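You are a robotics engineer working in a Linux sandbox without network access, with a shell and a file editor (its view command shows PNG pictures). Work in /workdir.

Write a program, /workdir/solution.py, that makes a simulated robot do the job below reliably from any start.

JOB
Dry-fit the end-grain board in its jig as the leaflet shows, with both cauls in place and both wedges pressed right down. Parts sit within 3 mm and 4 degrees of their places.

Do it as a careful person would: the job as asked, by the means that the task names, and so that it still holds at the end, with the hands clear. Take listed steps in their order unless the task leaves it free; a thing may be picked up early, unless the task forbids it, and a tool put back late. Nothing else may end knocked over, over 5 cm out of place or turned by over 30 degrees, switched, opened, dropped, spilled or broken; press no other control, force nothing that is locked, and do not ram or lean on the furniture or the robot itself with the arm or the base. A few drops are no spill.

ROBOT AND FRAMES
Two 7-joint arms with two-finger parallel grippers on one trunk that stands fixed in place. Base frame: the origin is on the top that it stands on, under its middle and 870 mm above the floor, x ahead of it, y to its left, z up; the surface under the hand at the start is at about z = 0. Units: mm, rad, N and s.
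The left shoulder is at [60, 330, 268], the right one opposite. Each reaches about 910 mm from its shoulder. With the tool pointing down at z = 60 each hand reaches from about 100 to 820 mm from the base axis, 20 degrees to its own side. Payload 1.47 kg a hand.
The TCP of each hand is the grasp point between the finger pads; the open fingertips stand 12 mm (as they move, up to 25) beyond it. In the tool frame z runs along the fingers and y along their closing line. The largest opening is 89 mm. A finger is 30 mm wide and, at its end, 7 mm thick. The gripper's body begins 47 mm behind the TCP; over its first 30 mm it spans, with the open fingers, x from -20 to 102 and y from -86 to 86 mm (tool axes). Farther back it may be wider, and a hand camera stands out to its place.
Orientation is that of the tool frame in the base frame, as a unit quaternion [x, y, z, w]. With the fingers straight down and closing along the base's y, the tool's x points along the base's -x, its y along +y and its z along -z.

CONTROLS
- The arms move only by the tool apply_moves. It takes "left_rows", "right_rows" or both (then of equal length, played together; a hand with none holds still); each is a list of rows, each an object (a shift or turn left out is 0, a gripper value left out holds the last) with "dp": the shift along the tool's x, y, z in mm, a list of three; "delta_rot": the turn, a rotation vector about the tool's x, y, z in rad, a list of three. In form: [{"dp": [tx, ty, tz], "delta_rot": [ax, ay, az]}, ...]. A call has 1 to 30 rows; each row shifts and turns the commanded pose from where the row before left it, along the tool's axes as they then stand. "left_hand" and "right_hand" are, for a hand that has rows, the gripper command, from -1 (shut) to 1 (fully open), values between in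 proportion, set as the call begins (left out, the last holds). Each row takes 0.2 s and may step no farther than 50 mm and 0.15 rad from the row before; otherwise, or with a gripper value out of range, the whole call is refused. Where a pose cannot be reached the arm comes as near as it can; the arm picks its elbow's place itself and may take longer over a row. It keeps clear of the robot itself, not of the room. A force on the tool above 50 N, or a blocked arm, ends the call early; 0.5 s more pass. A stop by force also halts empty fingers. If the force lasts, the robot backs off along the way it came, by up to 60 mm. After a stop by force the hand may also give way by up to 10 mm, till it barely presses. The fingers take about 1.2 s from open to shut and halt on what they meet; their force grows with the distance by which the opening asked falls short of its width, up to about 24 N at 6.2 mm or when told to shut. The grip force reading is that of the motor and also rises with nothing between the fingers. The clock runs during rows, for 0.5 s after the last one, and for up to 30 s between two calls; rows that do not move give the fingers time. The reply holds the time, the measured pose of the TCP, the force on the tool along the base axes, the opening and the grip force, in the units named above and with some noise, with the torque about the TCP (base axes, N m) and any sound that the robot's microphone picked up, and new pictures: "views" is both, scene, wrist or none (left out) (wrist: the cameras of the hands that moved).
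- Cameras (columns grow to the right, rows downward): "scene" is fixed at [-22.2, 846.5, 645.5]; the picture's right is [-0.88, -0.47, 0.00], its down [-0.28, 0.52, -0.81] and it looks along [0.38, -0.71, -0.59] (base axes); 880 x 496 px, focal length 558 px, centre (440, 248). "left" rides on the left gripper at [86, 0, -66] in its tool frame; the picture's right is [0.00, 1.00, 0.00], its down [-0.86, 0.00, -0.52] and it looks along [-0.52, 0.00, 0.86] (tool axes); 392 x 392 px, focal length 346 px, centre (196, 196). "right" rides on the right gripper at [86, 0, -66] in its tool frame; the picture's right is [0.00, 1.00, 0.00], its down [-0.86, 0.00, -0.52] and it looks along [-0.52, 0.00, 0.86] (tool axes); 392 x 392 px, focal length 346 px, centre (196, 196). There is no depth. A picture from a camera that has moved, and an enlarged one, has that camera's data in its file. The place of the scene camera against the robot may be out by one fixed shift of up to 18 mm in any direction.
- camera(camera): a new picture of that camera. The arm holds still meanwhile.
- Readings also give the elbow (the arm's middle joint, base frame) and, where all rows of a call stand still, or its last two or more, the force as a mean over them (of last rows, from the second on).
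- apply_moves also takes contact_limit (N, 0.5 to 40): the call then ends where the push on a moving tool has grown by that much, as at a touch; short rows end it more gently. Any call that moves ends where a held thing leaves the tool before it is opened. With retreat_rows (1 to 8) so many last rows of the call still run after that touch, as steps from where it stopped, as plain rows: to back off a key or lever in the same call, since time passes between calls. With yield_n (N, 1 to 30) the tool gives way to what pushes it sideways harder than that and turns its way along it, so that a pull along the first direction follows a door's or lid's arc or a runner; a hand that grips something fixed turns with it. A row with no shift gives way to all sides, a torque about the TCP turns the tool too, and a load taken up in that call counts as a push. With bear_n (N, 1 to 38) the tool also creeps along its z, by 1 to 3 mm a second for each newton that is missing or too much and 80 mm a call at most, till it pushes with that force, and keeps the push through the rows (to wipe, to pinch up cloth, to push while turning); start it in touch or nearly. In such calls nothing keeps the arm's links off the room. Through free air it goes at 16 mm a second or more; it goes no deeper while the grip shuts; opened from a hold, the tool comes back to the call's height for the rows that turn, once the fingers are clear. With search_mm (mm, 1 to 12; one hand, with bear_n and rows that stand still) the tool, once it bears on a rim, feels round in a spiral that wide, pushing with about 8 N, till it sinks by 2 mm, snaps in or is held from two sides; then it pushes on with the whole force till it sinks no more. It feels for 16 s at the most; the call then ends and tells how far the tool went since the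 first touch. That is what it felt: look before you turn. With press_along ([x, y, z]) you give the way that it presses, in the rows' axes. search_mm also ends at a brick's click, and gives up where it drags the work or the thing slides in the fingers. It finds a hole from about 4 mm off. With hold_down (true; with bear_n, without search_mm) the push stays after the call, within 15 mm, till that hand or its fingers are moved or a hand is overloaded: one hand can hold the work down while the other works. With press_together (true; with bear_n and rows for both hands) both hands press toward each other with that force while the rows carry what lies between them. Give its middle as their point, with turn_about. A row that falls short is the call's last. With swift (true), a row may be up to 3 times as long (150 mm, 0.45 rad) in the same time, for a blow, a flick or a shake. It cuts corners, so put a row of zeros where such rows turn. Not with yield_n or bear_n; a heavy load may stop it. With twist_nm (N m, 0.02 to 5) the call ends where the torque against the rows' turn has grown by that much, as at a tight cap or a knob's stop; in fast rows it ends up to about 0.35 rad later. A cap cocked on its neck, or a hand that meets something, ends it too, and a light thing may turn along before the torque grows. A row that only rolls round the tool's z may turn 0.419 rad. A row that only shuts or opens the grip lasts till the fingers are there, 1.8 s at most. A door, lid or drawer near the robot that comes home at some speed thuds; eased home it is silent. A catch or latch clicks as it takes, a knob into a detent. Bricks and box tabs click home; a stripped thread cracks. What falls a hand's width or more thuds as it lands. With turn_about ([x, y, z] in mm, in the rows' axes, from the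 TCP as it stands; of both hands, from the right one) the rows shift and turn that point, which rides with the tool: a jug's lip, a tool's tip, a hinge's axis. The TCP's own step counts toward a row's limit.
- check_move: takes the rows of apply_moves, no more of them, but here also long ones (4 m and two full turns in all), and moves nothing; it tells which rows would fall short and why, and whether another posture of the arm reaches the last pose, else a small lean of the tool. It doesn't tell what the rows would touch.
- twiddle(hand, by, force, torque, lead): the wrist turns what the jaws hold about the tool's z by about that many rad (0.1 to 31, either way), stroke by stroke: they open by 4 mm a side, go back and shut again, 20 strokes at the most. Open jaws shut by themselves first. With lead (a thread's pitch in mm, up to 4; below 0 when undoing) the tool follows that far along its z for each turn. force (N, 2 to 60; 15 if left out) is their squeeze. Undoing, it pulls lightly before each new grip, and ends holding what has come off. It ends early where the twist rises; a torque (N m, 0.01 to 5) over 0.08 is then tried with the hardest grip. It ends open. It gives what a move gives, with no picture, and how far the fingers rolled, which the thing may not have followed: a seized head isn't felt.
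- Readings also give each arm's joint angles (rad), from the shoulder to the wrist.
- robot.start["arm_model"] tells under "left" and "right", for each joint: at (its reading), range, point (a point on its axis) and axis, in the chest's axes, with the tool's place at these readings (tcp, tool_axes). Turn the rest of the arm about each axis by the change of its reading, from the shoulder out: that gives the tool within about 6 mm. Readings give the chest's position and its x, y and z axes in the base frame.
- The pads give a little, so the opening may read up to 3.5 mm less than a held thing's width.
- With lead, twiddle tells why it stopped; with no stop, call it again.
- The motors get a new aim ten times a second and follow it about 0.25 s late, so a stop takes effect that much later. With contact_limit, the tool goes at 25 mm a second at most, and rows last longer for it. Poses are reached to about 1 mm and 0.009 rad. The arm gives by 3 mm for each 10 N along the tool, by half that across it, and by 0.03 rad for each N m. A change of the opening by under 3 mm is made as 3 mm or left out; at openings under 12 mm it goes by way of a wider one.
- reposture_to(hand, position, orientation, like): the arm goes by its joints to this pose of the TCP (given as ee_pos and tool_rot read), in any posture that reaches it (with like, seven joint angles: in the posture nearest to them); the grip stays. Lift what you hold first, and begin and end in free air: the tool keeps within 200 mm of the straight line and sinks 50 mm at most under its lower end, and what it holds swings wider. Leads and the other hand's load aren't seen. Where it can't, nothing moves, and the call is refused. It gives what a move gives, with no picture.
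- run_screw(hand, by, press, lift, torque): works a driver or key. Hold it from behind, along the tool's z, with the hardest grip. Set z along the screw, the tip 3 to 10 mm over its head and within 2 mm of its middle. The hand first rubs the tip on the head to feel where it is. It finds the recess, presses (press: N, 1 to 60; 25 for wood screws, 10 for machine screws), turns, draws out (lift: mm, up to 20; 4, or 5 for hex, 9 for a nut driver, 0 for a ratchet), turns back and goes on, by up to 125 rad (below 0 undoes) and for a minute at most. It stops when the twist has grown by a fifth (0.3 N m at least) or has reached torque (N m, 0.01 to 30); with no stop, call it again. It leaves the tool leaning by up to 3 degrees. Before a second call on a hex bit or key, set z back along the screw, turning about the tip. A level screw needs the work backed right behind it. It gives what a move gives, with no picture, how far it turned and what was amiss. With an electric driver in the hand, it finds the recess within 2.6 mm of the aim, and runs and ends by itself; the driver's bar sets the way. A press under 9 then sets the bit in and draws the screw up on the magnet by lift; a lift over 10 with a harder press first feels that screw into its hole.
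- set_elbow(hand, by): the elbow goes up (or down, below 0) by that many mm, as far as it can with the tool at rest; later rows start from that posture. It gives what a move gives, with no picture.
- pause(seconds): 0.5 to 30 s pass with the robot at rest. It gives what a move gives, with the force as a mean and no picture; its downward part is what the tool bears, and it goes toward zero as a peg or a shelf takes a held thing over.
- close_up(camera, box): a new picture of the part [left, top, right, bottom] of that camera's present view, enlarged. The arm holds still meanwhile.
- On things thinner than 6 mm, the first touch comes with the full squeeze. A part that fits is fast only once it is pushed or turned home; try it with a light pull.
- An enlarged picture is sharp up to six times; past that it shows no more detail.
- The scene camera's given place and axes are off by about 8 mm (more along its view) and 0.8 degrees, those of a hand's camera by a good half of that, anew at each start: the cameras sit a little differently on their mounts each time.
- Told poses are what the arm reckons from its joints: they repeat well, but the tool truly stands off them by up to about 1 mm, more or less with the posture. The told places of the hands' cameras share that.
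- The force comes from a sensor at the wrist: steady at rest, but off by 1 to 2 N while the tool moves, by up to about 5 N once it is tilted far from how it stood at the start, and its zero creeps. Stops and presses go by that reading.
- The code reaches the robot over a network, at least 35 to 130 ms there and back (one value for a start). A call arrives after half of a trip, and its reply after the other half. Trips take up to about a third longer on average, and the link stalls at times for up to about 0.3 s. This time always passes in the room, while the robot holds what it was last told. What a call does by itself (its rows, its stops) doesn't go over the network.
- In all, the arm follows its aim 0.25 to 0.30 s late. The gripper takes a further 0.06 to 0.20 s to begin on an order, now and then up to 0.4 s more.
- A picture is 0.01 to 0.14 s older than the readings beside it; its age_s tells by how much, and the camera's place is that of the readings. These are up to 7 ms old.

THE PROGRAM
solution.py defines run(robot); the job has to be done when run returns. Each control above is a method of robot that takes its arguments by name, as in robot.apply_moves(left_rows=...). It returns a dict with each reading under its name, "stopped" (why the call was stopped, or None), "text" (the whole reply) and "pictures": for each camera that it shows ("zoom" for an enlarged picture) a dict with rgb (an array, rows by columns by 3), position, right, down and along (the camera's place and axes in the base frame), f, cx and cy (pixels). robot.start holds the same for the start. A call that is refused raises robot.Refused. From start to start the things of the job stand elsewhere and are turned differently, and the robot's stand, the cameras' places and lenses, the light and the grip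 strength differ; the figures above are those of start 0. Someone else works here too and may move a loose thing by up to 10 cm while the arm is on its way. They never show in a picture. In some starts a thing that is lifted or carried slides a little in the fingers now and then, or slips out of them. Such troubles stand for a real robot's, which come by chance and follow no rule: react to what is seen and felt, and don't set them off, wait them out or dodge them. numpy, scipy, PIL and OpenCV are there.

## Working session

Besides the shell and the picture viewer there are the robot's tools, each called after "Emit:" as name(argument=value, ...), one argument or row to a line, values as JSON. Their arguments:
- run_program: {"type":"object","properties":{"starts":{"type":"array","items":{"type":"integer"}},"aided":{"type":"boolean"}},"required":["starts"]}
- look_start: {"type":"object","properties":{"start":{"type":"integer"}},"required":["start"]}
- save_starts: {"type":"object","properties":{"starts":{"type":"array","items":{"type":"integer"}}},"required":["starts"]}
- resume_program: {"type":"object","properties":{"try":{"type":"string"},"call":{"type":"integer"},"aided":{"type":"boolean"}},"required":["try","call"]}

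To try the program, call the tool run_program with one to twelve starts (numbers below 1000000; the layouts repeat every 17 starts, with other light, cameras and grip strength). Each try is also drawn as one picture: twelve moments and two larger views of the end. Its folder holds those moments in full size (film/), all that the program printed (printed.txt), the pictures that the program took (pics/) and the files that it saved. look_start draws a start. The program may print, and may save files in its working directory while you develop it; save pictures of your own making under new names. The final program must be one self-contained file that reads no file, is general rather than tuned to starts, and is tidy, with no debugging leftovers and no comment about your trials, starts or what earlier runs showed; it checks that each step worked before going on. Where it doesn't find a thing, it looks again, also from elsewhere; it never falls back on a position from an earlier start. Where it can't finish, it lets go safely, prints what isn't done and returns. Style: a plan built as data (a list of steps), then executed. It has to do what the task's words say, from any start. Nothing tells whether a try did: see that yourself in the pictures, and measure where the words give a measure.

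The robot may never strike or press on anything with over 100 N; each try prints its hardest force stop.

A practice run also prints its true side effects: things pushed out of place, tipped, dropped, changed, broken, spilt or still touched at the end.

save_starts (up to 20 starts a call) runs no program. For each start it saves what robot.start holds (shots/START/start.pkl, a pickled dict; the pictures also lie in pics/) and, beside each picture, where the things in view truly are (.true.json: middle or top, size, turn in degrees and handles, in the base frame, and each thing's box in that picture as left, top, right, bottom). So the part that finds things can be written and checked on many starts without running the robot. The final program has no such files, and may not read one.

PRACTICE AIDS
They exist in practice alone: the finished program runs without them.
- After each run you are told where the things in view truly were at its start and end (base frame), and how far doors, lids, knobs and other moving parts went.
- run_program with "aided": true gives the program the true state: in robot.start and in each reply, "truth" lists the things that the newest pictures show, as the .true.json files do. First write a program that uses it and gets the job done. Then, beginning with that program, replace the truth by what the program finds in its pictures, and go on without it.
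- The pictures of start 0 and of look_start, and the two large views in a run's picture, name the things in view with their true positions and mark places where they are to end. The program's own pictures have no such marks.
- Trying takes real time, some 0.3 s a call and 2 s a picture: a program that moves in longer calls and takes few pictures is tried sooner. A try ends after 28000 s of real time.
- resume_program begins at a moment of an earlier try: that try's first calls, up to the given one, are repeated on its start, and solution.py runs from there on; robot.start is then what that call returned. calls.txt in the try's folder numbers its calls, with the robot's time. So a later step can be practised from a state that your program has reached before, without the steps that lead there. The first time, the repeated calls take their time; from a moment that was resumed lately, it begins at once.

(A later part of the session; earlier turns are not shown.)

Emit:
run_program(
  starts=[49,52,53,54,55,56,57,60,61,64,65,67],
  aided=true,
)

```text
start 49: the program ran to its end; ended at 1104 s after 744 calls; force stops 0; side effects: none; picture: runs/017_start49/film.png
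truly, at the start (base frame, mm): purpleheart end-grain block middle [205.0, 149.0, 23.0], turned -90.0 degrees; walnut end-grain block middle [416.0, 318.0, 23.0], turned -90.0 degrees; purpleheart end-grain block middle [213.0, -216.0, 23.0], turned -76.0 degrees; walnut end-grain block middle [346.0, 318.0, 23.0], turned -90.0 degrees; maple end-grain block middle [276.0, 336.0, 23.0], turned -90.0 degrees; cherry end-grain block middle [276.0, 249.0, 23.0], turned -174.0 degrees; padauk end-grain block middle [198.0, 387.0, 23.0], turned 83.0 degrees; cherry end-grain block middle [210.0, -335.0, 23.0], turned -90.0 degrees; maple end-grain block middle [205.0, 249.0, 23.0], turned -90.0 degrees; walnut end-grain block middle [415.0, 178.0, 23.0], turned -90.0 degrees; purpleheart end-grain block middle [267.0, 123.0, 23.0], turned -153.0 degrees; walnut end-grain block middle [345.0, 178.0, 23.0], turned -90.0 degrees; purpleheart end-grain block middle [291.0, -461.0, 23.0], turned -16.0 degrees; taped caul middle [371.0, -355.0, 22.0], turned -90.0 degrees; clamping wedge middle [290.0, -295.0, 32.0], turned 180.0 degrees; taped caul middle [425.0, -355.0, 22.0], turned -90.0 degrees
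truly, at the end (base frame, mm): purpleheart end-grain block middle [399.0, -104.0, 34.0], turned -90.0 degrees; walnut end-grain block middle [327.0, -104.0, 34.0], turned 0.0 degrees; purpleheart end-grain block middle [255.0, -104.0, 34.0], turned 90.0 degrees; walnut end-grain block middle [255.0, -32.0, 34.0], turned -90.0 degrees; maple end-grain block middle [363.0, -14.0, 34.0], turned -90.0 degrees; cherry end-grain block middle [309.0, 4.0, 34.0], turned 180.0 degrees; padauk end-grain block middle [327.0, -32.0, 34.0], turned 0.0 degrees; cherry end-grain block middle [345.0, -68.0, 34.0], turned 0.0 degrees; maple end-grain block middle [291.0, -50.0, 34.0], turned -90.0 degrees; walnut end-grain block middle [327.0, 40.0, 34.0], turned 0.0 degrees; purpleheart end-grain block middle [399.0, 40.0, 34.0], turned -90.0 degrees; walnut end-grain block middle [399.0, -32.0, 34.0], turned -90.0 degrees; purpleheart end-grain block middle [255.0, 40.0, 34.0], turned 90.0 degrees; taped caul middle [395.0, -437.0, 93.0], turned -40.0 degrees; clamping wedge middle [286.0, -294.0, 31.0], turned 180.0 degrees; taped caul middle [327.0, -130.0, 33.0], turned 0.0 degrees
Looking again: FIXTURE 1
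Looking again: the cherry is not where it was seen
Looking again: FIXTURE 8
Looking again: FIXTURE 12
Looking again: FIXTURE 13
Looking again: FIXTURE 14
Looking again: stopped in row 5 (right hand): the held thing left the tool; the commanded pose is now the measured one
Stopped: no caul was found. Not done: caul at 188 mm down and 90 mm across the jig; wedge at 90 mm down and 206 mm across the jig; wedge at 206 mm dow
END t 1103.7 calls 744

start 52: the program ran to its end; ended at 1199 s after 780 calls; force stops 0; side effects: none; picture: runs/017_start52/film.png
truly, at the start (base frame, mm): purpleheart end-grain block middle [180.0, 74.0, 23.0], turned 25.0 degrees; walnut end-grain block middle [440.0, 335.0, 23.0], turned 15.0 degrees; purpleheart end-grain block middle [179.0, -266.0, 23.0], turned -166.0 degrees; walnut end-grain block middle [350.0, 275.0, 23.0], turned -90.0 degrees; maple end-grain block middle [280.0, 293.0, 23.0], turned -90.0 degrees; cherry end-grain block middle [280.0, 190.0, 23.0], turned -90.0 degrees; padauk end-grain block middle [433.0, 258.0, 23.0], turned -45.0 degrees; cherry end-grain block middle [207.0, -395.0, 23.0], turned -127.0 degrees; maple end-grain block middle [211.0, 150.0, 23.0], turned 121.0 degrees; walnut end-grain block middle [397.0, 189.0, 23.0], turned 1.0 degrees; purpleheart end-grain block middle [280.0, 105.0, 23.0], turned -90.0 degrees; walnut end-grain block middle [193.0, 261.0, 23.0], turned -139.0 degrees; purpleheart end-grain block middle [211.0, -468.0, 23.0], turned -87.0 degrees; taped caul middle [368.0, -394.0, 22.0], turned -87.0 degrees; clamping wedge middle [308.0, -301.0, 32.0], turned -114.0 degrees; taped caul middle [423.0, -391.0, 22.0], turned -87.0 degrees
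truly, at the end (base frame, mm): purpleheart end-grain block middle [399.0, -10.0, 34.0], turned 0.0 degrees; walnut end-grain block middle [327.0, -10.0, 34.0], turned 0.0 degrees; purpleheart end-grain block middle [255.0, -154.0, 34.0], turned 180.0 degrees; walnut end-grain block middle [399.0, -82.0, 34.0], turned -90.0 degrees; maple end-grain block middle [291.0, -100.0, 34.0], turned -90.0 degrees; cherry end-grain block middle [309.0, -46.0, 34.0], turned 0.0 degrees; padauk end-grain block middle [327.0, -82.0, 34.0], turned -180.0 degrees; cherry end-grain block middle [345.0, -118.0, 34.0], turned 0.0 degrees; maple end-grain block middle [363.0, -64.0, 34.0], turned 90.0 degrees; walnut end-grain block middle [327.0, -154.0, 34.0], turned 180.0 degrees; purpleheart end-grain block middle [399.0, -154.0, 34.0], turned 180.0 degrees; walnut end-grain block middle [255.0, -82.0, 34.0], turned 90.0 degrees; purpleheart end-grain block middle [255.0, -10.0, 34.0], turned 90.0 degrees; taped caul middle [327.0, -180.0, 33.0], turned 0.0 degrees; clamping wedge middle [211.0, -82.0, 43.0], turned -180.0 degrees; taped caul middle [229.0, -82.0, 33.0], turned -90.0 degrees
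Looking again: stopped in row 5 (left hand): the held thing left the tool; the commanded pose is now the measured one
Looking again: FIXTURE 2
Looking again: stopped in row 5 (right hand): the held thing left the tool; the commanded pose is now the measured one
Looking again: FIXTURE 14
Looking again: FIXTURE 15
Looking again: stopped in row 5 (right hand): the held thing left the tool; the commanded pose is now the measured one
The board is dry-fitted, with both cauls in place and both wedges down.
END t 1199.4 calls 780

start 53: the program ran to its end; ended at 1374 s after 911 calls; force stops 0; side effects: none; picture: runs/017_start53/film.png
truly, at the start (base frame, mm): purpleheart end-grain block middle [206.0, 199.0, 23.0], turned -155.0 degrees; walnut end-grain block middle [418.0, 314.0, 23.0], turned -94.0 degrees; purpleheart end-grain block middle [247.0, -221.0, 23.0], turned 61.0 degrees; walnut end-grain block middle [348.0, 318.0, 23.0], turned -94.0 degrees; maple end-grain block middle [273.0, 377.0, 23.0], turned 90.0 degrees; cherry end-grain block middle [273.0, 238.0, 23.0], turned -94.0 degrees; padauk end-grain block middle [211.0, 363.0, 23.0], turned -94.0 degrees; cherry end-grain block middle [230.0, -313.0, 23.0], turned -67.0 degrees; maple end-grain block middle [193.0, 283.0, 23.0], turned -95.0 degrees; walnut end-grain block middle [409.0, 174.0, 23.0], turned -94.0 degrees; purpleheart end-grain block middle [278.0, 128.0, 23.0], turned 44.0 degrees; walnut end-grain block middle [339.0, 178.0, 23.0], turned -94.0 degrees; purpleheart end-grain block middle [214.0, -409.0, 23.0], turned 98.0 degrees; taped caul middle [369.0, -319.0, 22.0], turned -94.0 degrees; clamping wedge middle [291.0, -280.0, 32.0], turned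 177.0 degrees; taped caul middle [422.0, -347.0, 22.0], turned -93.0 degrees
truly, at the end (base frame, mm): purpleheart end-grain block middle [399.0, -104.0, 34.0], turned 180.0 degrees; walnut end-grain block middle [327.0, -104.0, 34.0], turned 180.0 degrees; purpleheart end-grain block middle [255.0, 40.0, 34.0], turned 180.0 degrees; walnut end-grain block middle [255.0, -32.0, 34.0], turned 90.0 degrees; maple end-grain block middle [363.0, -14.0, 34.0], turned 90.0 degrees; cherry end-grain block middle [309.0, 4.0, 34.0], turned 0.0 degrees; padauk end-grain block middle [327.0, -32.0, 34.0], turned 180.0 degrees; cherry end-grain block middle [345.0, -68.0, 34.0], turned 0.0 degrees; maple end-grain block middle [291.0, -50.0, 34.0], turned 90.0 degrees; walnut end-grain block middle [327.0, 40.0, 34.0], turned 0.0 degrees; purpleheart end-grain block middle [399.0, 40.0, 34.0], turned 90.0 degrees; walnut end-grain block middle [399.0, -32.0, 34.0], turned -90.0 degrees; purpleheart end-grain block middle [255.0, -104.0, 34.0], turned 180.0 degrees; taped caul middle [229.0, -32.0, 33.0], turned 90.0 degrees; clamping wedge middle [326.0, -148.0, 43.0], turned -90.0 degrees; taped caul middle [327.0, -130.0, 33.0], turned 0.0 degrees
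Looking again: FIXTURE 4
Looking again: FIXTURE 6
Looking again: FIXTURE 13
Looking again: FIXTURE 14
Looking again: the caul could not be gripped as it lay
Looking again: FIXTURE 15
The board is dry-fitted, with both cauls in place and both wedges down.
END t 1373.5 calls 911

start 54: the program ran to its end; ended at 1004 s after 684 calls; force stops 0; side effects: none; picture: runs/017_start54/film.png
truly, at the start (base frame, mm): purpleheart end-grain block middle [185.0, 105.0, 23.0], turned 48.0 degrees; walnut end-grain block middle [442.0, 341.0, 23.0], turned 29.0 degrees; purpleheart end-grain block middle [224.0, -279.0, 23.0], turned 31.0 degrees; walnut end-grain block middle [422.0, 258.0, 23.0], turned 7.0 degrees; maple end-grain block middle [310.0, 271.0, 23.0], turned 155.0 degrees; cherry end-grain block middle [280.0, 190.0, 23.0], turned -90.0 degrees; padauk end-grain block middle [210.0, 247.0, 23.0], turned 127.0 degrees; cherry end-grain block middle [191.0, -419.0, 23.0], turned 129.0 degrees; maple end-grain block middle [203.0, 168.0, 23.0], turned 8.0 degrees; walnut end-grain block middle [420.0, 135.0, 23.0], turned -90.0 degrees; purpleheart end-grain block middle [280.0, 105.0, 23.0], turned -90.0 degrees; walnut end-grain block middle [350.0, 135.0, 23.0], turned -90.0 degrees; purpleheart end-grain block middle [416.0, -267.0, 23.0], turned 40.0 degrees; taped caul middle [363.0, -395.0, 22.0], turned -88.0 degrees; clamping wedge middle [302.0, -277.0, 32.0], turned -5.0 degrees; taped caul middle [417.0, -392.0, 22.0], turned -88.0 degrees
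truly, at the end (base frame, mm): purpleheart end-grain block middle [399.0, -154.0, 34.0], turned 90.0 degrees; walnut end-grain block middle [255.0, -82.0, 34.0], turned -90.0 degrees; purpleheart end-grain block middle [255.0, -154.0, 34.0], turned 0.0 degrees; walnut end-grain block middle [327.0, -10.0, 34.0], turned 0.0 degrees; maple end-grain block middle [363.0, -64.0, 34.0], turned 90.0 degrees; cherry end-grain block middle [309.0, -46.0, 34.0], turned 0.0 degrees; padauk end-grain block middle [327.0, -82.0, 34.0], turned 90.0 degrees; cherry end-grain block middle [345.0, -118.0, 34.0], turned 180.0 degrees; maple end-grain block middle [291.0, -100.0, 34.0], turned -90.0 degrees; walnut end-grain block middle [327.0, -154.0, 34.0], turned 0.0 degrees; purpleheart end-grain block middle [399.0, -10.0, 34.0], turned -90.0 degrees; walnut end-grain block middle [399.0, -82.0, 34.0], turned -90.0 degrees; purpleheart end-grain block middle [255.0, -10.0, 34.0], turned 90.0 degrees; taped caul middle [327.0, -180.0, 33.0], turned 0.0 degrees; clamping wedge middle [328.0, -198.0, 43.0], turned -90.0 degrees; taped caul middle [229.0, -82.0, 33.0], turned -90.0 degrees
Looking again: FIXTURE 2
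Looking again: FIXTURE 10
Looking again: FIXTURE 13
Looking again: FIXTURE 14
Looking again: FIXTURE 15
The board is dry-fitted, with both cauls in place and both wedges down.
END t 1002.6 calls 684

start 55: the program ran to its end; ended at 1496 s after 977 calls; force stops 0; side effects: none; picture: runs/017_start55/film.png
truly, at the start (base frame, mm): purpleheart end-grain block middle [180.0, 185.0, 23.0], turned -135.0 degrees; walnut end-grain block middle [437.0, 392.0, 23.0], turned 115.0 degrees; purpleheart end-grain block middle [291.0, -226.0, 23.0], turned 36.0 degrees; walnut end-grain block middle [341.0, 366.0, 23.0], turned -93.0 degrees; maple end-grain block middle [272.0, 387.0, 23.0], turned -93.0 degrees; cherry end-grain block middle [267.0, 284.0, 23.0], turned -93.0 degrees; padauk end-grain block middle [195.0, 388.0, 23.0], turned 67.0 degrees; cherry end-grain block middle [177.0, -269.0, 23.0], turned 166.0 degrees; maple end-grain block middle [176.0, 276.0, 23.0], turned 163.0 degrees; walnut end-grain block middle [405.0, 223.0, 23.0], turned -93.0 degrees; purpleheart end-grain block middle [265.0, 212.0, 23.0], turned -118.0 degrees; walnut end-grain block middle [335.0, 226.0, 23.0], turned -93.0 degrees; purpleheart end-grain block middle [232.0, -406.0, 23.0], turned 73.0 degrees; taped caul middle [370.0, -355.0, 22.0], turned -90.0 degrees; clamping wedge middle [254.0, -296.0, 32.0], turned 9.0 degrees; taped caul middle [425.0, -355.0, 22.0], turned -90.0 degrees
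truly, at the end (base frame, mm): purpleheart end-grain block middle [255.0, 40.0, 34.0], turned 180.0 degrees; walnut end-grain block middle [327.0, -104.0, 34.0], turned 180.0 degrees; purpleheart end-grain block middle [399.0, -104.0, 34.0], turned 0.0 degrees; walnut end-grain block middle [255.0, -32.0, 34.0], turned 90.0 degrees; maple end-grain block middle [363.0, -14.0, 34.0], turned 90.0 degrees; cherry end-grain block middle [309.0, 4.0, 34.0], turned 180.0 degrees; padauk end-grain block middle [327.0, -32.0, 34.0], turned -90.0 degrees; cherry end-grain block middle [345.0, -68.0, 34.0], turned 180.0 degrees; maple end-grain block middle [291.0, -50.0, 34.0], turned 90.0 degrees; walnut end-grain block middle [327.0, 40.0, 34.0], turned 0.0 degrees; purpleheart end-grain block middle [399.0, 40.0, 34.0], turned 0.0 degrees; walnut end-grain block middle [399.0, -32.0, 34.0], turned -90.0 degrees; purpleheart end-grain block middle [255.0, -104.0, 34.0], turned 180.0 degrees; taped caul middle [326.0, -130.0, 33.0], turned 0.0 degrees; clamping wedge middle [211.0, -32.0, 43.0], turned -180.0 degrees; taped caul middle [229.0, -31.0, 33.0], turned 90.0 degrees
Looking again: FIXTURE 4
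Looking again: FIXTURE 5
Looking again: FIXTURE 8
Looking again: FIXTURE 9
Looking again: the walnut could not be gripped as it lay
Looking again: the fingers missed the walnut
Looking again: FIXTURE 13
Looking again: the caul is not where it was seen
Looking again: the caul is not where it was seen
Looking again: FIXTURE 15
Looking again: FIXTURE 16
The board is dry-fitted, with both cauls in place and both wedges down.
END t 1496.0 calls 977

start 56: the program ran to its end; ended at 1638 s after 1258 calls; force stops 0; side effects: none; picture: runs/017_start56/film.png
truly, at the start (base frame, mm): purpleheart end-grain block middle [181.0, 139.0, 23.0], turned -95.0 degrees; walnut end-grain block middle [406.0, 288.0, 23.0], turned -95.0 degrees; purpleheart end-grain block middle [281.0, -384.0, 23.0], turned -96.0 degrees; walnut end-grain block middle [347.0, 344.0, 23.0], turned -113.0 degrees; maple end-grain block middle [268.0, 319.0, 23.0], turned -95.0 degrees; cherry end-grain block middle [259.0, 217.0, 23.0], turned -95.0 degrees; padauk end-grain block middle [194.0, 314.0, 23.0], turned -159.0 degrees; cherry end-grain block middle [196.0, -373.0, 23.0], turned 142.0 degrees; maple end-grain block middle [190.0, 238.0, 23.0], turned -95.0 degrees; walnut end-grain block middle [393.0, 149.0, 23.0], turned -95.0 degrees; purpleheart end-grain block middle [256.0, 102.0, 23.0], turned -161.0 degrees; walnut end-grain block middle [323.0, 155.0, 23.0], turned -95.0 degrees; purpleheart end-grain block middle [223.0, -458.0, 23.0], turned -78.0 degrees; taped caul middle [370.0, -405.0, 22.0], turned -90.0 degrees; clamping wedge middle [307.0, -277.0, 32.0], turned -53.0 degrees; taped caul middle [425.0, -405.0, 22.0], turned -90.0 degrees
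truly, at the end (base frame, mm): purpleheart end-grain block middle [255.0, -154.0, 34.0], turned 90.0 degrees; walnut end-grain block middle [327.0, -154.0, 34.0], turned 0.0 degrees; purpleheart end-grain block middle [399.0, -154.0, 34.0], turned 0.0 degrees; walnut end-grain block middle [327.0, -10.0, 34.0], turned 180.0 degrees; maple end-grain block middle [363.0, -64.0, 34.0], turned -90.0 degrees; cherry end-grain block middle [309.0, -46.0, 34.0], turned 0.0 degrees; padauk end-grain block middle [327.0, -82.0, 34.0], turned 90.0 degrees; cherry end-grain block middle [345.0, -118.0, 34.0], turned 180.0 degrees; maple end-grain block middle [291.0, -100.0, 34.0], turned 90.0 degrees; walnut end-grain block middle [399.0, -82.0, 34.0], turned -90.0 degrees; purpleheart end-grain block middle [399.0, -10.0, 34.0], turned 180.0 degrees; walnut end-grain block middle [255.0, -82.0, 34.0], turned 90.0 degrees; purpleheart end-grain block middle [255.0, -10.0, 34.0], turned 0.0 degrees; taped caul middle [528.0, -381.0, 8.0], turned 110.0 degrees; clamping wedge middle [380.0, -495.0, 32.0], turned -88.0 degrees; taped caul middle [327.0, -181.0, 33.0], turned 0.0 degrees
Looking again: FIXTURE 1
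Looking again: FIXTURE 2
Looking again: the walnut is not where it was seen
Looking again: the walnut could not be gripped as it lay
Looking again: the walnut could not be gripped as it lay
Looking again: stopped in row 5 (right hand): the held thing left the tool; the commanded pose is now the measured one
Looking again: FIXTURE 13
Looking again: the caul could not be gripped as it lay
Looking again: the caul could not be gripped as it lay
Looking again: the caul could not be gripped as it lay
Looking again: the caul could not be gripped as it lay
Looking again: stopped in row 4 (right hand): the held thing left the tool; the commanded pose is now the measured one
Stopped: the caul at 188 mm down and 90 mm across the jig could not be fitted. Not done: caul at 188 mm down and 90 mm across the jig; wedge at 90 mm 
END t 1638.2 calls 1258

start 57: the program ran to its end; ended at 1283 s after 832 calls; force stops 0; side effects: none; picture: runs/017_start57/film.png
truly, at the start (base frame, mm): purpleheart end-grain block middle [216.0, 169.0, 23.0], turned 3.0 degrees; walnut end-grain block middle [409.0, 333.0, 23.0], turned -87.0 degrees; walnut end-grain block middle [339.0, 328.0, 23.0], turned -87.0 degrees; maple end-grain block middle [268.0, 342.0, 23.0], turned -87.0 degrees; cherry end-grain block middle [275.0, 239.0, 23.0], turned -87.0 degrees; padauk end-grain block middle [182.0, 382.0, 23.0], turned 107.0 degrees; cherry end-grain block middle [261.0, -368.0, 23.0], turned 17.0 degrees; maple end-grain block middle [192.0, 248.0, 23.0], turned 0.0 degrees; walnut end-grain block middle [418.0, 193.0, 23.0], turned -87.0 degrees; purpleheart end-grain block middle [282.0, 141.0, 23.0], turned 70.0 degrees; walnut end-grain block middle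 [348.0, 189.0, 23.0], turned -87.0 degrees; purpleheart end-grain block middle [231.0, -453.0, 23.0], turned 18.0 degrees; taped caul middle [370.0, -355.0, 22.0], turned -90.0 degrees; taped caul middle [425.0, -355.0, 22.0], turned -90.0 degrees; clamping wedge middle [323.0, -459.0, 32.0], turned -9.0 degrees; first end-grain parts board middle [309.0, 256.0, 5.0], turned -87.0 degrees
truly, at the end (base frame, mm): purpleheart end-grain block middle [399.0, -104.0, 34.0], turned -90.0 degrees; walnut end-grain block middle [327.0, -104.0, 34.0], turned 0.0 degrees; purpleheart end-grain block middle [255.0, -104.0, 34.0], turned -90.0 degrees; walnut end-grain block middle [255.0, -32.0, 34.0], turned -90.0 degrees; maple end-grain block middle [363.0, -14.0, 34.0], turned -90.0 degrees; cherry end-grain block middle [309.0, 4.0, 34.0], turned 0.0 degrees; padauk end-grain block middle [327.0, -32.0, 34.0], turned 0.0 degrees; cherry end-grain block middle [345.0, -68.0, 34.0], turned 0.0 degrees; maple end-grain block middle [291.0, -50.0, 34.0], turned -90.0 degrees; walnut end-grain block middle [399.0, -32.0, 34.0], turned -90.0 degrees; purpleheart end-grain block middle [399.0, 40.0, 34.0], turned 90.0 degrees; walnut end-grain block middle [327.0, 40.0, 34.0], turned -180.0 degrees; purpleheart end-grain block middle [255.0, 40.0, 34.0], turned 90.0 degrees; taped caul middle [328.0, -130.0, 33.0], turned 0.0 degrees; clamping wedge middle [327.0, -148.0, 43.0], turned -90.0 degrees; taped caul middle [229.0, -34.0, 33.0], turned -90.0 degrees
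Looking again: FIXTURE 3
Looking again: FIXTURE 4
Looking again: FIXTURE 7
Looking again: the cherry could not be gripped as it lay
Looking again: FIXTURE 10
Looking again: FIXTURE 13
Looking again: FIXTURE 15
Looking again: FIXTURE 16
The board is dry-fitted, with both cauls in place and both wedges down.
END t 1283.4 calls 832

start 60: the program ran to its end; ended at 1813 s after 1309 calls; force stops 1, the hardest at 50 N; side effects: none; picture: runs/017_start60/film.png
truly, at the start (base frame, mm): purpleheart end-grain block middle [180.0, 280.0, 23.0], turned -82.0 degrees; walnut end-grain block middle [450.0, 442.0, 23.0], turned -57.0 degrees; purpleheart end-grain block middle [266.0, -268.0, 23.0], turned 52.0 degrees; walnut end-grain block middle [350.0, 425.0, 23.0], turned -90.0 degrees; maple end-grain block middle [258.0, 480.0, 23.0], turned -5.0 degrees; cherry end-grain block middle [280.0, 340.0, 23.0], turned -90.0 degrees; padauk end-grain block middle [178.0, 438.0, 23.0], turned 147.0 degrees; cherry end-grain block middle [184.0, -228.0, 23.0], turned 36.0 degrees; maple end-grain block middle [210.0, 355.0, 23.0], turned -90.0 degrees; walnut end-grain block middle [420.0, 285.0, 23.0], turned -90.0 degrees; purpleheart end-grain block middle [286.0, 270.0, 23.0], turned -2.0 degrees; walnut end-grain block middle [350.0, 285.0, 23.0], turned -90.0 degrees; purpleheart end-grain block middle [242.0, -329.0, 23.0], turned -104.0 degrees; taped caul middle [370.0, -255.0, 22.0], turned -90.0 degrees; clamping wedge middle [267.0, -177.0, 32.0], turned -45.0 degrees; taped caul middle [425.0, -255.0, 22.0], turned -90.0 degrees
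truly, at the end (base frame, mm): purpleheart end-grain block middle [255.0, -4.0, 34.0], turned 180.0 degrees; walnut end-grain block middle [327.0, 140.0, 34.0], turned 0.0 degrees; purpleheart end-grain block middle [399.0, -4.0, 34.0], turned 0.0 degrees; walnut end-grain block middle [399.0, 68.0, 34.0], turned 90.0 degrees; maple end-grain block middle [363.0, 86.0, 34.0], turned -90.0 degrees; cherry end-grain block middle [309.0, 104.0, 34.0], turned 0.0 degrees; padauk end-grain block middle [327.0, 68.0, 34.0], turned 0.0 degrees; cherry end-grain block middle [345.0, 32.0, 34.0], turned 0.0 degrees; maple end-grain block middle [291.0, 50.0, 34.0], turned -90.0 degrees; walnut end-grain block middle [255.0, 68.0, 34.0], turned -90.0 degrees; purpleheart end-grain block middle [399.0, 140.0, 34.0], turned 90.0 degrees; walnut end-grain block middle [327.0, -4.0, 34.0], turned 180.0 degrees; purpleheart end-grain block middle [255.0, 140.0, 34.0], turned -90.0 degrees; taped caul middle [307.0, -109.0, 8.0], turned 180.0 degrees; clamping wedge middle [270.0, -183.0, 32.0], turned -45.0 degrees; taped caul middle [325.0, -30.0, 33.0], turned 180.0 degrees
Looking again: FIXTURE 1
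Looking again: FIXTURE 8
Looking again: FIXTURE 9
Looking again: the walnut could not be gripped as it lay
Looking again: FIXTURE 10
Looking again: the walnut could not be gripped as it lay
Looking again: the walnut could not be gripped as it lay
Looking again: FIXTURE 13
Looking again: the caul could not be gripped as it lay
Looking again: the caul could not be gripped as it lay
Looking again: the caul could not be gripped as it lay
Looking again: the caul could not be gripped as it lay
Looking again: the caul could not be gripped as it lay
Looking again: the caul could not be gripped as it lay
Looking again: the caul could not be gripped as it lay
Looking again: the caul could not be gripped as it lay
Looking again: the caul could not be gripped as it lay
Looking again: the caul could not be gripped as it lay
Looking again: the caul could not be gripped as it lay
Looking again: the caul could not be gripped as it lay
Looking again: the caul could not be gripped as it lay
Looking again: the caul could not be gripped as it lay
Looking again: the caul could not be gripped as it lay
Looking again: the caul could not be gripped as it lay
Looking again: the caul could not be gripped as it lay
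Looking again: the caul could not be gripped as it lay
Looking again: the caul could not be gripped as it lay
Looking again: the caul could not be gripped as it lay
Stopped: the caul at 188 mm down and 90 mm across the jig could not be fitted. Not done: caul at 188 mm down and 90 mm across the jig; wedge at 90 mm 
END t 1812.9 calls 1309

start 61: the program ran to its end; ended at 1192 s after 1005 calls; force stops 0; side effects: none; picture: runs/017_start61/film.png
truly, at the start (base frame, mm): purpleheart end-grain block middle [182.0, 218.0, 23.0], turned -14.0 degrees; walnut end-grain block middle [420.0, 325.0, 23.0], turned -90.0 degrees; purpleheart end-grain block middle [271.0, -234.0, 23.0], turned 158.0 degrees; walnut end-grain block middle [336.0, 377.0, 23.0], turned 87.0 degrees; maple end-grain block middle [280.0, 343.0, 23.0], turned -90.0 degrees; cherry end-grain block middle [278.0, 227.0, 23.0], turned 22.0 degrees; padauk end-grain block middle [183.0, 355.0, 23.0], turned 62.0 degrees; cherry end-grain block middle [189.0, -334.0, 23.0], turned 165.0 degrees; maple end-grain block middle [198.0, 293.0, 23.0], turned 175.0 degrees; walnut end-grain block middle [420.0, 185.0, 23.0], turned -90.0 degrees; purpleheart end-grain block middle [280.0, 118.0, 23.0], turned 32.0 degrees; walnut end-grain block middle [350.0, 185.0, 23.0], turned -90.0 degrees; purpleheart end-grain block middle [200.0, -443.0, 23.0], turned -123.0 degrees; taped caul middle [370.0, -355.0, 22.0], turned -90.0 degrees; clamping wedge middle [296.0, -326.0, 32.0], turned 114.0 degrees; taped caul middle [425.0, -355.0, 22.0], turned -90.0 degrees
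truly, at the end (base frame, mm): purpleheart end-grain block middle [182.0, 218.0, 23.0], turned -14.0 degrees; walnut end-grain block middle [420.0, 325.0, 23.0], turned -90.0 degrees; purpleheart end-grain block middle [399.0, -105.0, 34.0], turned 90.0 degrees; walnut end-grain block middle [336.0, 377.0, 23.0], turned 87.0 degrees; maple end-grain block middle [363.0, -14.0, 34.0], turned -90.0 degrees; cherry end-grain block middle [309.0, 4.0, 34.0], turned 0.0 degrees; padauk end-grain block middle [327.0, -32.0, 34.0], turned -90.0 degrees; cherry end-grain block middle [345.0, -68.0, 34.0], turned 0.0 degrees; maple end-grain block middle [198.0, 293.0, 23.0], turned 175.0 degrees; walnut end-grain block middle [399.0, -33.0, 34.0], turned -90.0 degrees; purpleheart end-grain block middle [399.0, 40.0, 34.0], turned -90.0 degrees; walnut end-grain block middle [327.0, 40.0, 34.0], turned 0.0 degrees; purpleheart end-grain block middle [200.0, -443.0, 23.0], turned -123.0 degrees; taped caul middle [370.0, -355.0, 22.0], turned -90.0 degrees; clamping wedge middle [296.0, -326.0, 32.0], turned 114.0 degrees; taped caul middle [425.0, -355.0, 22.0], turned -90.0 degrees
Looking again: FIXTURE 0
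Looking again: something is in the way of the purpleheart
Looking again: FIXTURE 3
Looking again: stopped in row 12 (left hand): the held thing left the tool; the commanded pose is now the measured one
Looking again: the maple is not where it was seen
Looking again: stopped in row 6 (left hand): the held thing left the tool; the commanded pose is now the measured one
Looking again: FIXTURE 7
Looking again: the maple is not where it was seen
Looking again: the maple is not where it was seen
Looking again: the maple is not where it was seen
Looking again: the maple is not where it was seen
Looking again: the maple is not where it was seen
Looking again: the maple is not where it was seen
Looking again: the maple is not where it was seen
Looking again: the maple is not where it was seen
Looking again: the maple is not where it was seen
Looking again: the maple is not where it was seen
Looking again: the maple is not where it was seen
Looking again: the maple is not where it was seen
Looking again: the maple is not where it was seen
Looking again: the maple is not where it was seen
Looking again: the maple is not where it was seen
Looking again: the maple is not where it was seen
Looking again: the maple is not where it was seen
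Looking again: the maple is not where it was seen
Looking again: the maple is not where it was seen
Stopped: the maple at 126 mm down and 108 mm across the jig could not be fitted. Not done: maple at 126 mm down and 108 mm across the jig; walnut at 9
END t 1190.2 calls 1005

start 64: the program ran to its end; ended at 1836 s after 1278 calls; force stops 0; side effects: none; picture: runs/017_start64/film.png
truly, at the start (base frame, mm): purpleheart end-grain block middle [191.0, 248.0, 23.0], turned 116.0 degrees; walnut end-grain block middle [407.0, 424.0, 23.0], turned -85.0 degrees; purpleheart end-grain block middle [304.0, -127.0, 23.0], turned -104.0 degrees; walnut end-grain block middle [337.0, 419.0, 23.0], turned -85.0 degrees; maple end-grain block middle [266.0, 431.0, 23.0], turned -85.0 degrees; cherry end-grain block middle [274.0, 328.0, 23.0], turned -85.0 degrees; padauk end-grain block middle [209.0, 478.0, 23.0], turned 176.0 degrees; cherry end-grain block middle [180.0, -179.0, 23.0], turned 4.0 degrees; maple end-grain block middle [203.0, 338.0, 23.0], turned -85.0 degrees; walnut end-grain block middle [418.0, 285.0, 23.0], turned -85.0 degrees; purpleheart end-grain block middle [291.0, 237.0, 23.0], turned 9.0 degrees; walnut end-grain block middle [348.0, 279.0, 23.0], turned -85.0 degrees; purpleheart end-grain block middle [216.0, -343.0, 23.0], turned -9.0 degrees; taped caul middle [353.0, -250.0, 22.0], turned -89.0 degrees; clamping wedge middle [257.0, -227.0, 32.0], turned -147.0 degrees; taped caul middle [432.0, -251.0, 22.0], turned -92.0 degrees
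truly, at the end (base frame, mm): purpleheart end-grain block middle [255.0, 140.0, 34.0], turned 90.0 degrees; walnut end-grain block middle [399.0, 68.0, 34.0], turned 90.0 degrees; purpleheart end-grain block middle [255.0, -4.0, 34.0], turned 180.0 degrees; walnut end-grain block middle [255.0, 68.0, 34.0], turned -90.0 degrees; maple end-grain block middle [363.0, 86.0, 34.0], turned 90.0 degrees; cherry end-grain block middle [309.0, 104.0, 34.0], turned 0.0 degrees; padauk end-grain block middle [327.0, 68.0, 34.0], turned 90.0 degrees; cherry end-grain block middle [345.0, 32.0, 34.0], turned 0.0 degrees; maple end-grain block middle [291.0, 50.0, 34.0], turned -90.0 degrees; walnut end-grain block middle [327.0, -4.0, 34.0], turned 0.0 degrees; purpleheart end-grain block middle [399.0, 140.0, 34.0], turned 0.0 degrees; walnut end-grain block middle [327.0, 140.0, 34.0], turned 0.0 degrees; purpleheart end-grain block middle [399.0, -4.0, 34.0], turned 90.0 degrees; taped caul middle [229.0, 69.0, 33.0], turned 90.0 degrees; clamping wedge middle [211.0, 68.0, 43.0], turned 179.0 degrees; taped caul middle [327.0, -30.0, 33.0], turned 180.0 degrees
Looking again: FIXTURE 2
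Looking again: FIXTURE 5
Looking again: FIXTURE 9
Looking again: FIXTURE 11
Looking again: FIXTURE 13
Looking again: the right arm fell short
Looking again: the right arm fell short
Looking again: something is in the way of the fingers at the caul
Looking again: FIXTURE 15
The board is dry-fitted, with both cauls in place and both wedges down.
END t 1835.7 calls 1278

start 65: the program ran to its end; ended at 2340 s after 1644 calls; force stops 0; side effects: pressed on arm with the arm or base; picture: runs/017_start65/film.png
truly, at the start (base frame, mm): purpleheart end-grain block middle [184.0, 29.0, 23.0], turned 3.0 degrees; walnut end-grain block middle [437.0, 295.0, 23.0], turned 155.0 degrees; purpleheart end-grain block middle [315.0, -322.0, 23.0], turned -73.0 degrees; walnut end-grain block middle [349.0, 240.0, 23.0], turned -89.0 degrees; maple end-grain block middle [191.0, 187.0, 23.0], turned -118.0 degrees; cherry end-grain block middle [280.0, 154.0, 23.0], turned -89.0 degrees; padauk end-grain block middle [184.0, 275.0, 23.0], turned -16.0 degrees; cherry end-grain block middle [200.0, -432.0, 23.0], turned -30.0 degrees; maple end-grain block middle [192.0, 108.0, 23.0], turned 9.0 degrees; walnut end-grain block middle [421.0, 102.0, 23.0], turned -89.0 degrees; purpleheart end-grain block middle [282.0, 69.0, 23.0], turned -89.0 degrees; walnut end-grain block middle [351.0, 100.0, 23.0], turned -89.0 degrees; purpleheart end-grain block middle [176.0, -501.0, 23.0], turned -175.0 degrees; taped caul middle [370.0, -455.0, 22.0], turned -90.0 degrees; clamping wedge middle [248.0, -364.0, 32.0], turned -121.0 degrees; taped caul middle [425.0, -455.0, 22.0], turned -90.0 degrees
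truly, at the end (base frame, mm): purpleheart end-grain block middle [399.0, -204.0, 34.0], turned 0.0 degrees; walnut end-grain block middle [255.0, -132.0, 34.0], turned 90.0 degrees; purpleheart end-grain block middle [255.0, -60.0, 34.0], turned 0.0 degrees; walnut end-grain block middle [327.0, -60.0, 34.0], turned 0.0 degrees; maple end-grain block middle [291.0, -150.0, 34.0], turned 90.0 degrees; cherry end-grain block middle [309.0, -96.0, 34.0], turned 0.0 degrees; padauk end-grain block middle [327.0, -132.0, 34.0], turned -90.0 degrees; cherry end-grain block middle [345.0, -168.0, 34.0], turned 0.0 degrees; maple end-grain block middle [363.0, -114.0, 34.0], turned 90.0 degrees; walnut end-grain block middle [327.0, -204.0, 34.0], turned 0.0 degrees; purpleheart end-grain block middle [399.0, -60.0, 34.0], turned 90.0 degrees; walnut end-grain block middle [399.0, -132.0, 34.0], turned -90.0 degrees; purpleheart end-grain block middle [255.0, -204.0, 34.0], turned -90.0 degrees; taped caul middle [326.0, -230.0, 33.0], turned 0.0 degrees; clamping wedge middle [211.0, -133.0, 43.0], turned 180.0 degrees; taped caul middle [229.0, -133.0, 33.0], turned 90.0 degrees
Looking again: FIXTURE 0
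Looking again: FIXTURE 1
Looking again: FIXTURE 4
Looking again: stopped in row 4 (left hand): the arm was blocked (upper arm on something outside); the commanded pose is now the measured one
Looking again: stopped in row 6 (left hand): the arm was blocked (upper arm on something outside); the commanded pose is now the measured one
Looking again: stopped in row 8 (left hand): the arm was blocked (upper arm on something outside); the commanded pose is now the measured one
Looking again: stopped in row 11 (left hand): the arm was blocked (upper arm on something outside); the commanded pose is now the measured one
Looking again: stopped in row 4 (left hand): the arm was blocked (upper arm on something outside); the commanded pose is now the measured one
Looking again: stopped in row 8 (left hand): the arm was blocked (upper arm on something outside); the commanded pose is now the measured one
Looking again: the cherry is not where it was seen
Looking again: FIXTURE 7
Looking again: FIXTURE 8
Looking again: FIXTURE 10
Looking again: FIXTURE 13
Looking again: FIXTURE 14
Looking again: the right arm fell short
Looking again: the right arm fell short
Looking again: FIXTURE 15
Looking again: FIXTURE 16
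The board is dry-fitted, with both cauls in place and both wedges down.
END t 2339.6 calls 1644

start 67: the program ran to its end; ended at 1304 s after 851 calls; force stops 0; side effects: none; picture: runs/017_start67/film.png
truly, at the start (base frame, mm): purpleheart end-grain block middle [212.0, 215.0, 23.0], turned -88.0 degrees; walnut end-grain block middle [416.0, 393.0, 23.0], turned -88.0 degrees; purpleheart end-grain block middle [297.0, -314.0, 23.0], turned 27.0 degrees; walnut end-grain block middle [338.0, 435.0, 23.0], turned -94.0 degrees; maple end-grain block middle [271.0, 428.0, 23.0], turned -109.0 degrees; cherry end-grain block middle [279.0, 303.0, 23.0], turned -88.0 degrees; padauk end-grain block middle [176.0, 363.0, 23.0], turned 94.0 degrees; cherry end-grain block middle [186.0, -210.0, 23.0], turned -21.0 degrees; maple end-grain block middle [203.0, 283.0, 23.0], turned -7.0 degrees; walnut end-grain block middle [421.0, 253.0, 23.0], turned -88.0 degrees; purpleheart end-grain block middle [282.0, 218.0, 23.0], turned -88.0 degrees; walnut end-grain block middle [351.0, 250.0, 23.0], turned -88.0 degrees; purpleheart end-grain block middle [199.0, -351.0, 23.0], turned -128.0 degrees; taped caul middle [370.0, -305.0, 22.0], turned -90.0 degrees; clamping wedge middle [219.0, -278.0, 32.0], turned -86.0 degrees; taped caul middle [425.0, -305.0, 22.0], turned -90.0 degrees
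truly, at the end (base frame, mm): purpleheart end-grain block middle [255.0, 90.0, 34.0], turned -180.0 degrees; walnut end-grain block middle [255.0, 18.0, 34.0], turned 90.0 degrees; purpleheart end-grain block middle [399.0, -54.0, 34.0], turned 0.0 degrees; walnut end-grain block middle [399.0, 18.0, 34.0], turned 90.0 degrees; maple end-grain block middle [363.0, 36.0, 34.0], turned 90.0 degrees; cherry end-grain block middle [309.0, 54.0, 34.0], turned 180.0 degrees; padauk end-grain block middle [327.0, 18.0, 34.0], turned 0.0 degrees; cherry end-grain block middle [345.0, -18.0, 34.0], turned 0.0 degrees; maple end-grain block middle [291.0, 0.0, 34.0], turned -90.0 degrees; walnut end-grain block middle [327.0, -54.0, 34.0], turned 0.0 degrees; purpleheart end-grain block middle [399.0, 90.0, 34.0], turned -90.0 degrees; walnut end-grain block middle [327.0, 90.0, 34.0], turned 0.0 degrees; purpleheart end-grain block middle [255.0, -54.0, 34.0], turned 90.0 degrees; taped caul middle [326.0, -80.0, 33.0], turned -180.0 degrees; clamping wedge middle [328.0, -98.0, 43.0], turned -90.0 degrees; taped caul middle [229.0, 18.0, 33.0], turned -90.0 degrees
Looking again: FIXTURE 3
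Looking again: FIXTURE 5
Looking again: FIXTURE 12
Looking again: FIXTURE 13
Looking again: FIXTURE 15
The board is dry-fitted, with both cauls in place and both wedges down.
END t 1303.8 calls 851
```

```bash
cd /workdir
grep -n -B7 -A2 "was blocked" runs/017_start65/trace.txt | grep -v "Looking\|check" | sed -E 's/  +/ /g; s/\[ /[/g' | cut -c1-215 | head -34
```

```text
311- .307 t459 views_of/travel/go l n10 [204.7 60.1 212.8] F[-0.1 -1.1 1. ] w88.8 g0.0 j[0.8 -1. 0.3 2.9 0.4 0.8 -0.3] 
312- .310 t462 views_of/travel/go l n11 [235.2 49.7 211.4] F[-0.3 0.1 0.7] w88.8 g0.0 j[0.3 -0.7 0.7 2.6 0.3 1. 0.8] 
313- .311 t463 ELBOW [235.4 49.7 211.2] j[0.7 -0.6 0.4 2.6 0. 1. 1.1] [-39.0, 394.9, 540.8] ['left hand out of reach, approached as far as the arm can: row 1']
314- @312 scan [209.6 48.9 20.1] 290 cpu 1.5
315- cher [281.1 153.4 23. ] y90.9 t0 s0.92 | true [280.0, 154.0, 23.0] y-89.0 t0 err [1.1 -0.6 0. ]
316- mapl [190.9 107. 23. ] y8.3 t0 s0.74 | true [191.0, 108.0, 23.0] y8.0 t0 err [-0.1 -1. 0. ]
317- .314 t468 views_of/travel/go l n14 [209.5 223.4 210.9] F[0.4 -0.8 0.4] w88.8 g0.0 j[1. -1.4 -0.5 2.9 -0.3 1.4 -0.7] 
318: .317 t469 views_of/travel/go l n18 [210.4 224.8 210.3] F[0.3 -0.7 0.9] w88.8 g0.1 j[0.9 -1.4 -0.4 3. -0.3 1.4 -0.5] row 4 (left hand): the arm was blocked (upper arm on something outside) {'the left upper arm l
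319- TEXT ['the left upper arm leant on something, up to 77 N', 'hardest press of base, trunk or arm so far: 76 N', 'stops so far: 1']
321- .319 t471 views_of/travel/go l n5 [207.1 199.1 211.4] F[0.5 -0.5 0.5] w88.8 g0.0 j[1.1 -1.3 -0.4 2.9 -0.3 1.4 -0.7] {'the left upper arm leant on something, up to 35 N': '', 'hardest press of base, trunk or arm
322- TEXT ['the left upper arm leant on something, up to 35 N', 'hardest press of base, trunk or arm so far: 76 N', 'stops so far: 1']
323: .322 t476 views_of/travel/go l n18 [213. 206.6 211.5] F[0.4 -0.6 0.5] w88.8 g0.1 j[1. -1.4 -0.3 3. -0.3 1.3 -0.2] row 6 (left hand): the arm was blocked (upper arm on something outside) {'the left upper arm lea
324- TEXT ['the left upper arm leant on something, up to 128 N', 'hardest press of base, trunk or arm so far: 127 N', 'stops so far: 2']
326- .324 t478 views_of/travel/go l n7 [208.1 181. 210.8] F[0.7 -0.6 0.5] w88.8 g0.1 j[1.2 -1.3 -0.5 2.9 -0.3 1.3 -0.7] {'hardest press of base, trunk or arm so far': '127 N', 'stops so far': 2}
327- TEXT ['hardest press of base, trunk or arm so far: 127 N', 'stops so far: 2']
--
401- TEXT ['hardest press of base, trunk or arm so far: 127 N', 'stops so far: 2']
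402- .381 t559 ELBOW [235.9 49.2 211.3] j[1. -0.5 0.1 2.6 -0.2 1. 1.2] [1.9, 416.9, 546.9] ['left hand out of reach, approached as far as the arm can: row 1', 'hardest press of base, trunk or arm so far: 127 N', 'st
403- @382 scan [209.6 48.9 20.1] 290 cpu 1.5
404- cher [281.1 153.6 23. ] y90.8 t0 s0.90 | true [280.0, 154.0, 23.0] y-89.0 t0 err [1.1 -0.4 0. ]
405- mapl [191.1 107.2 23. ] y7.8 t0 s0.76 | true [191.0, 108.0, 23.0] y8.0 t0 err [0.1 -0.8 0. ]
406- .384 t564 views_of/travel/go l n14 [209. 223.6 210.6] F[0.3 -0.6 0.4] w88.8 g0.1 j[1.2 -1.5 -0.6 2.9 -0.5 1.5 -0.5] {'hardest press of base, trunk or arm so far': '127 N', 'stops so far': 2}
407- TEXT ['hardest press of base, trunk or arm so far: 127 N', 'stops so far: 2']
408: .387 t567 views_of/travel/go l n18 [215.7 233.7 210.3] F[0.3 -0.5 0.5] w88.8 g0.1 j[1. -1.5 -0.4 3. -0.4 1.5 0.1] row 8 (left hand): the arm was blocked (upper arm on something outside) {'the left upper arm lea
409- TEXT ['the left upper arm leant on something, up to 67 N', 'hardest press of base, trunk or arm so far: 127 N', 'stops so far: 3']
411- .389 t570 views_of/travel/go l n8 [214.3 207.5 211.2] F[0.4 -0.3 0. ] w88.8 g0.2 j[1.3 -1.5 -0.6 2.9 -0.5 1.5 -0.5] {'hardest press of base, trunk or arm so far': '127 N', 'stops so far': 3}
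412- TEXT ['hardest press of base, trunk or arm so far: 127 N', 'stops so far: 3']
413: .392 t574 views_of/travel/go l n18 [225.4 224.9 211.5] F[0.1 -0.5 0.5] w88.8 g0.0 j[1. -1.4 -0.3 3. -0.4 1.4 0.5] row 11 (left hand): the arm was blocked (upper arm on something outside) {'the left upper arm le
414- TEXT ['the left upper arm leant on something, up to 108 N', 'hardest press of base, trunk or arm so far: 127 N', 'stops so far: 4']
416- .394 t576 views_of/travel/go l n11 [223.3 198.8 210.8] F[0.5 -0.7 0.6] w88.8 g0.1 j[1.4 -1.4 -0.7 2.9 -0.6 1.5 -0.5] {'hardest press of base, trunk or arm so far': '127 N', 'stops so far': 4}
417- TEXT ['hardest press of base, trunk or arm so far: 127 N', 'stops so far: 4']
--
491- TEXT ['hardest press of base, trunk or arm so far: 127 N', 'stops so far: 4']
492- .452 t659 ELBOW [235.8 49.3 211.1] j[0.8 -0.6 0.3 2.6 -0. 1. 1.1] [-32.8, 399.1, 542.0] ['left hand out of reach, approached as far as the arm can: row 1', 'hardest press of base, trunk or arm so far: 127 N', '
```

```bash
cd /workdir; grep -E "STEP [48] |mapl|scan" runs/017_start61/trace.txt | grep -v review | sed -E 's/  +/ /g; s/\[ /[/g; s/err.*//' | cut -c1-150 | head -42
```

```text
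 @22 scan [309.5 -349.1 20.1] 450 cpu 6.2
 mapl [475.1 -564.9 23. ] y2.5 t0 s0.48 | true [198.0, 293.0, 23.0] y175.0 t0 
 mapl [473.2 -516.1 23. ] y-7.9 t0 s0.46 | true [198.0, 293.0, 23.0] y175.0 t0 
 @42 scan [309.3 250.5 20. ] 450 cpu 3.8
 mapl [279.7 342.9 23. ] y89.8 t0 s0.97 | true [280.0, 343.0, 23.0] y-90.0 t0 
 mapl [197.6 292.9 23. ] y175.9 t0 s0.79 | true [198.0, 293.0, 23.0] y175.0 t0 
 @67 scan [299.8 97. 74.2] 290 cpu 2.0
 @99 scan [304.5 108.4 23. ] 290 cpu 1.7
 mapl [197.6 292.9 23. ] y175.9 t0 s0.79 | true [198.0, 293.0, 23.0] y175.0 t0 
 @108 scan [399. 20. 74.] 290 cpu 1.8
 @141 scan [285.5 158.6 23. ] 290 cpu 1.6
 mapl [279.7 342.9 23. ] y89.8 t0 s0.97 | true [280.0, 343.0, 23.0] y-90.0 t0 
 mapl [197.6 292.9 23. ] y175.9 t0 s0.79 | true [198.0, 293.0, 23.0] y175.0 t0 
 @242 scan [300.4 53.9 94.2] 290 cpu 1.7
 @269 scan [318.3 19.8 101.7] 290 cpu 1.8
STEP 4 maple call 295 t460
 plan cpu 0.1 left mapl [197.6 292.9 23. ] y175.9 t0 s0.79 grip [-14.2 0. 21.3] w36/50 pick [-4.1 -17.2 -0. ] put [363.7 -13.8 34. ] [-90. -17.2 -0. ]
 @299 take: mapl [197.6 292.9 23. ] y174.5 t0 s0.43 | true [198.0, 293.0, 23.0] y175.0 t0 
Looking again: the maple is not where it was seen
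 @308 scan [210.9 291.5 99.5] 290 cpu 1.2
 mapl [279.6 343. 23. ] y90.4 t0 s0.95 | true [280.0, 343.0, 23.0] y-90.0 t0 
 mapl [197.6 293.1 23. ] y174.8 t0 s0.75 | true [198.0, 293.0, 23.0] y175.0 t0 
STEP 4 maple call 308 t474
 plan cpu 0.2 left mapl [279.6 343. 23. ] y90.4 t0 s0.95 grip [0. 1.7 15.3] w72/89 pick [0.4 -17.2 -0. ] put [363.7 -13.8 34. ] [-0. -17.2 -0. ]
 @315 take: mapl [279.6 343.2 23. ] y90.0 t0 s0.79 | true [280.0, 343.0, 23.0] y-90.0 t0 
 @321 look_in_hand: mapl [356.8 -34.8 78.6] y89.9 t0 s0.71 | true [357.0, -35.0, 79.0] y-90.0 t0 
 @337 inspect: mapl [362.1 -13.5 34. ] y90.6 t0 s0.95 | true [363.0, -14.0, 34.0] y-90.0 t0 
 @408 scan [315.3 220.2 23. ] 290 cpu 1.3
 mapl [197.6 293.1 23. ] y174.8 t0 s0.75 | true [198.0, 293.0, 23.0] y175.0 t0 
 @427 scan [312.5 143.7 100.8] 290 cpu 1.4
 mapl [197.6 293.1 23. ] y174.8 t0 s0.75 | true [198.0, 293.0, 23.0] y175.0 t0 
 @478 scan [307.6 -113.8 84.7] 290 cpu 1.9
STEP 8 maple call 511 t752
 plan cpu 0.1 left mapl [197.6 293.1 23. ] y174.8 t0 s0.75 grip [-7.2 0. 21.3] w36/56 pick [-5.2 -17.2 -0. ] put [290.7 -50. 34. ] [-90. -17.2 -0. ]
 @515 take: mapl [197.2 293. 23. ] y174.7 t0 s0.34 | true [198.0, 293.0, 23.0] y175.0 t0 
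Looking again: the maple is not where it was seen
 @524 scan [205.2 292.2 100.1] 290 cpu 0.9
 mapl [197.3 293.2 23. ] y174.4 t0 s0.61 | true [198.0, 293.0, 23.0] y175.0 t0 
STEP 8 maple call 524 t768
 plan cpu 0.2 left mapl [197.3 293.2 23. ] y174.4 t0 s0.61 grip [-12.1 0. 19.2] w36/56 pick [-5.6 -29.8 -0. ] put [315.2 222.5 23. ] [-30. -29.8 -0. ]
 @553 take: mapl [197.6 293.2 23. ] y174.6 t0 s0.31 | true [198.0, 293.0, 23.0] y175.0 t0 
Looking again: the maple is not where it was seen
```

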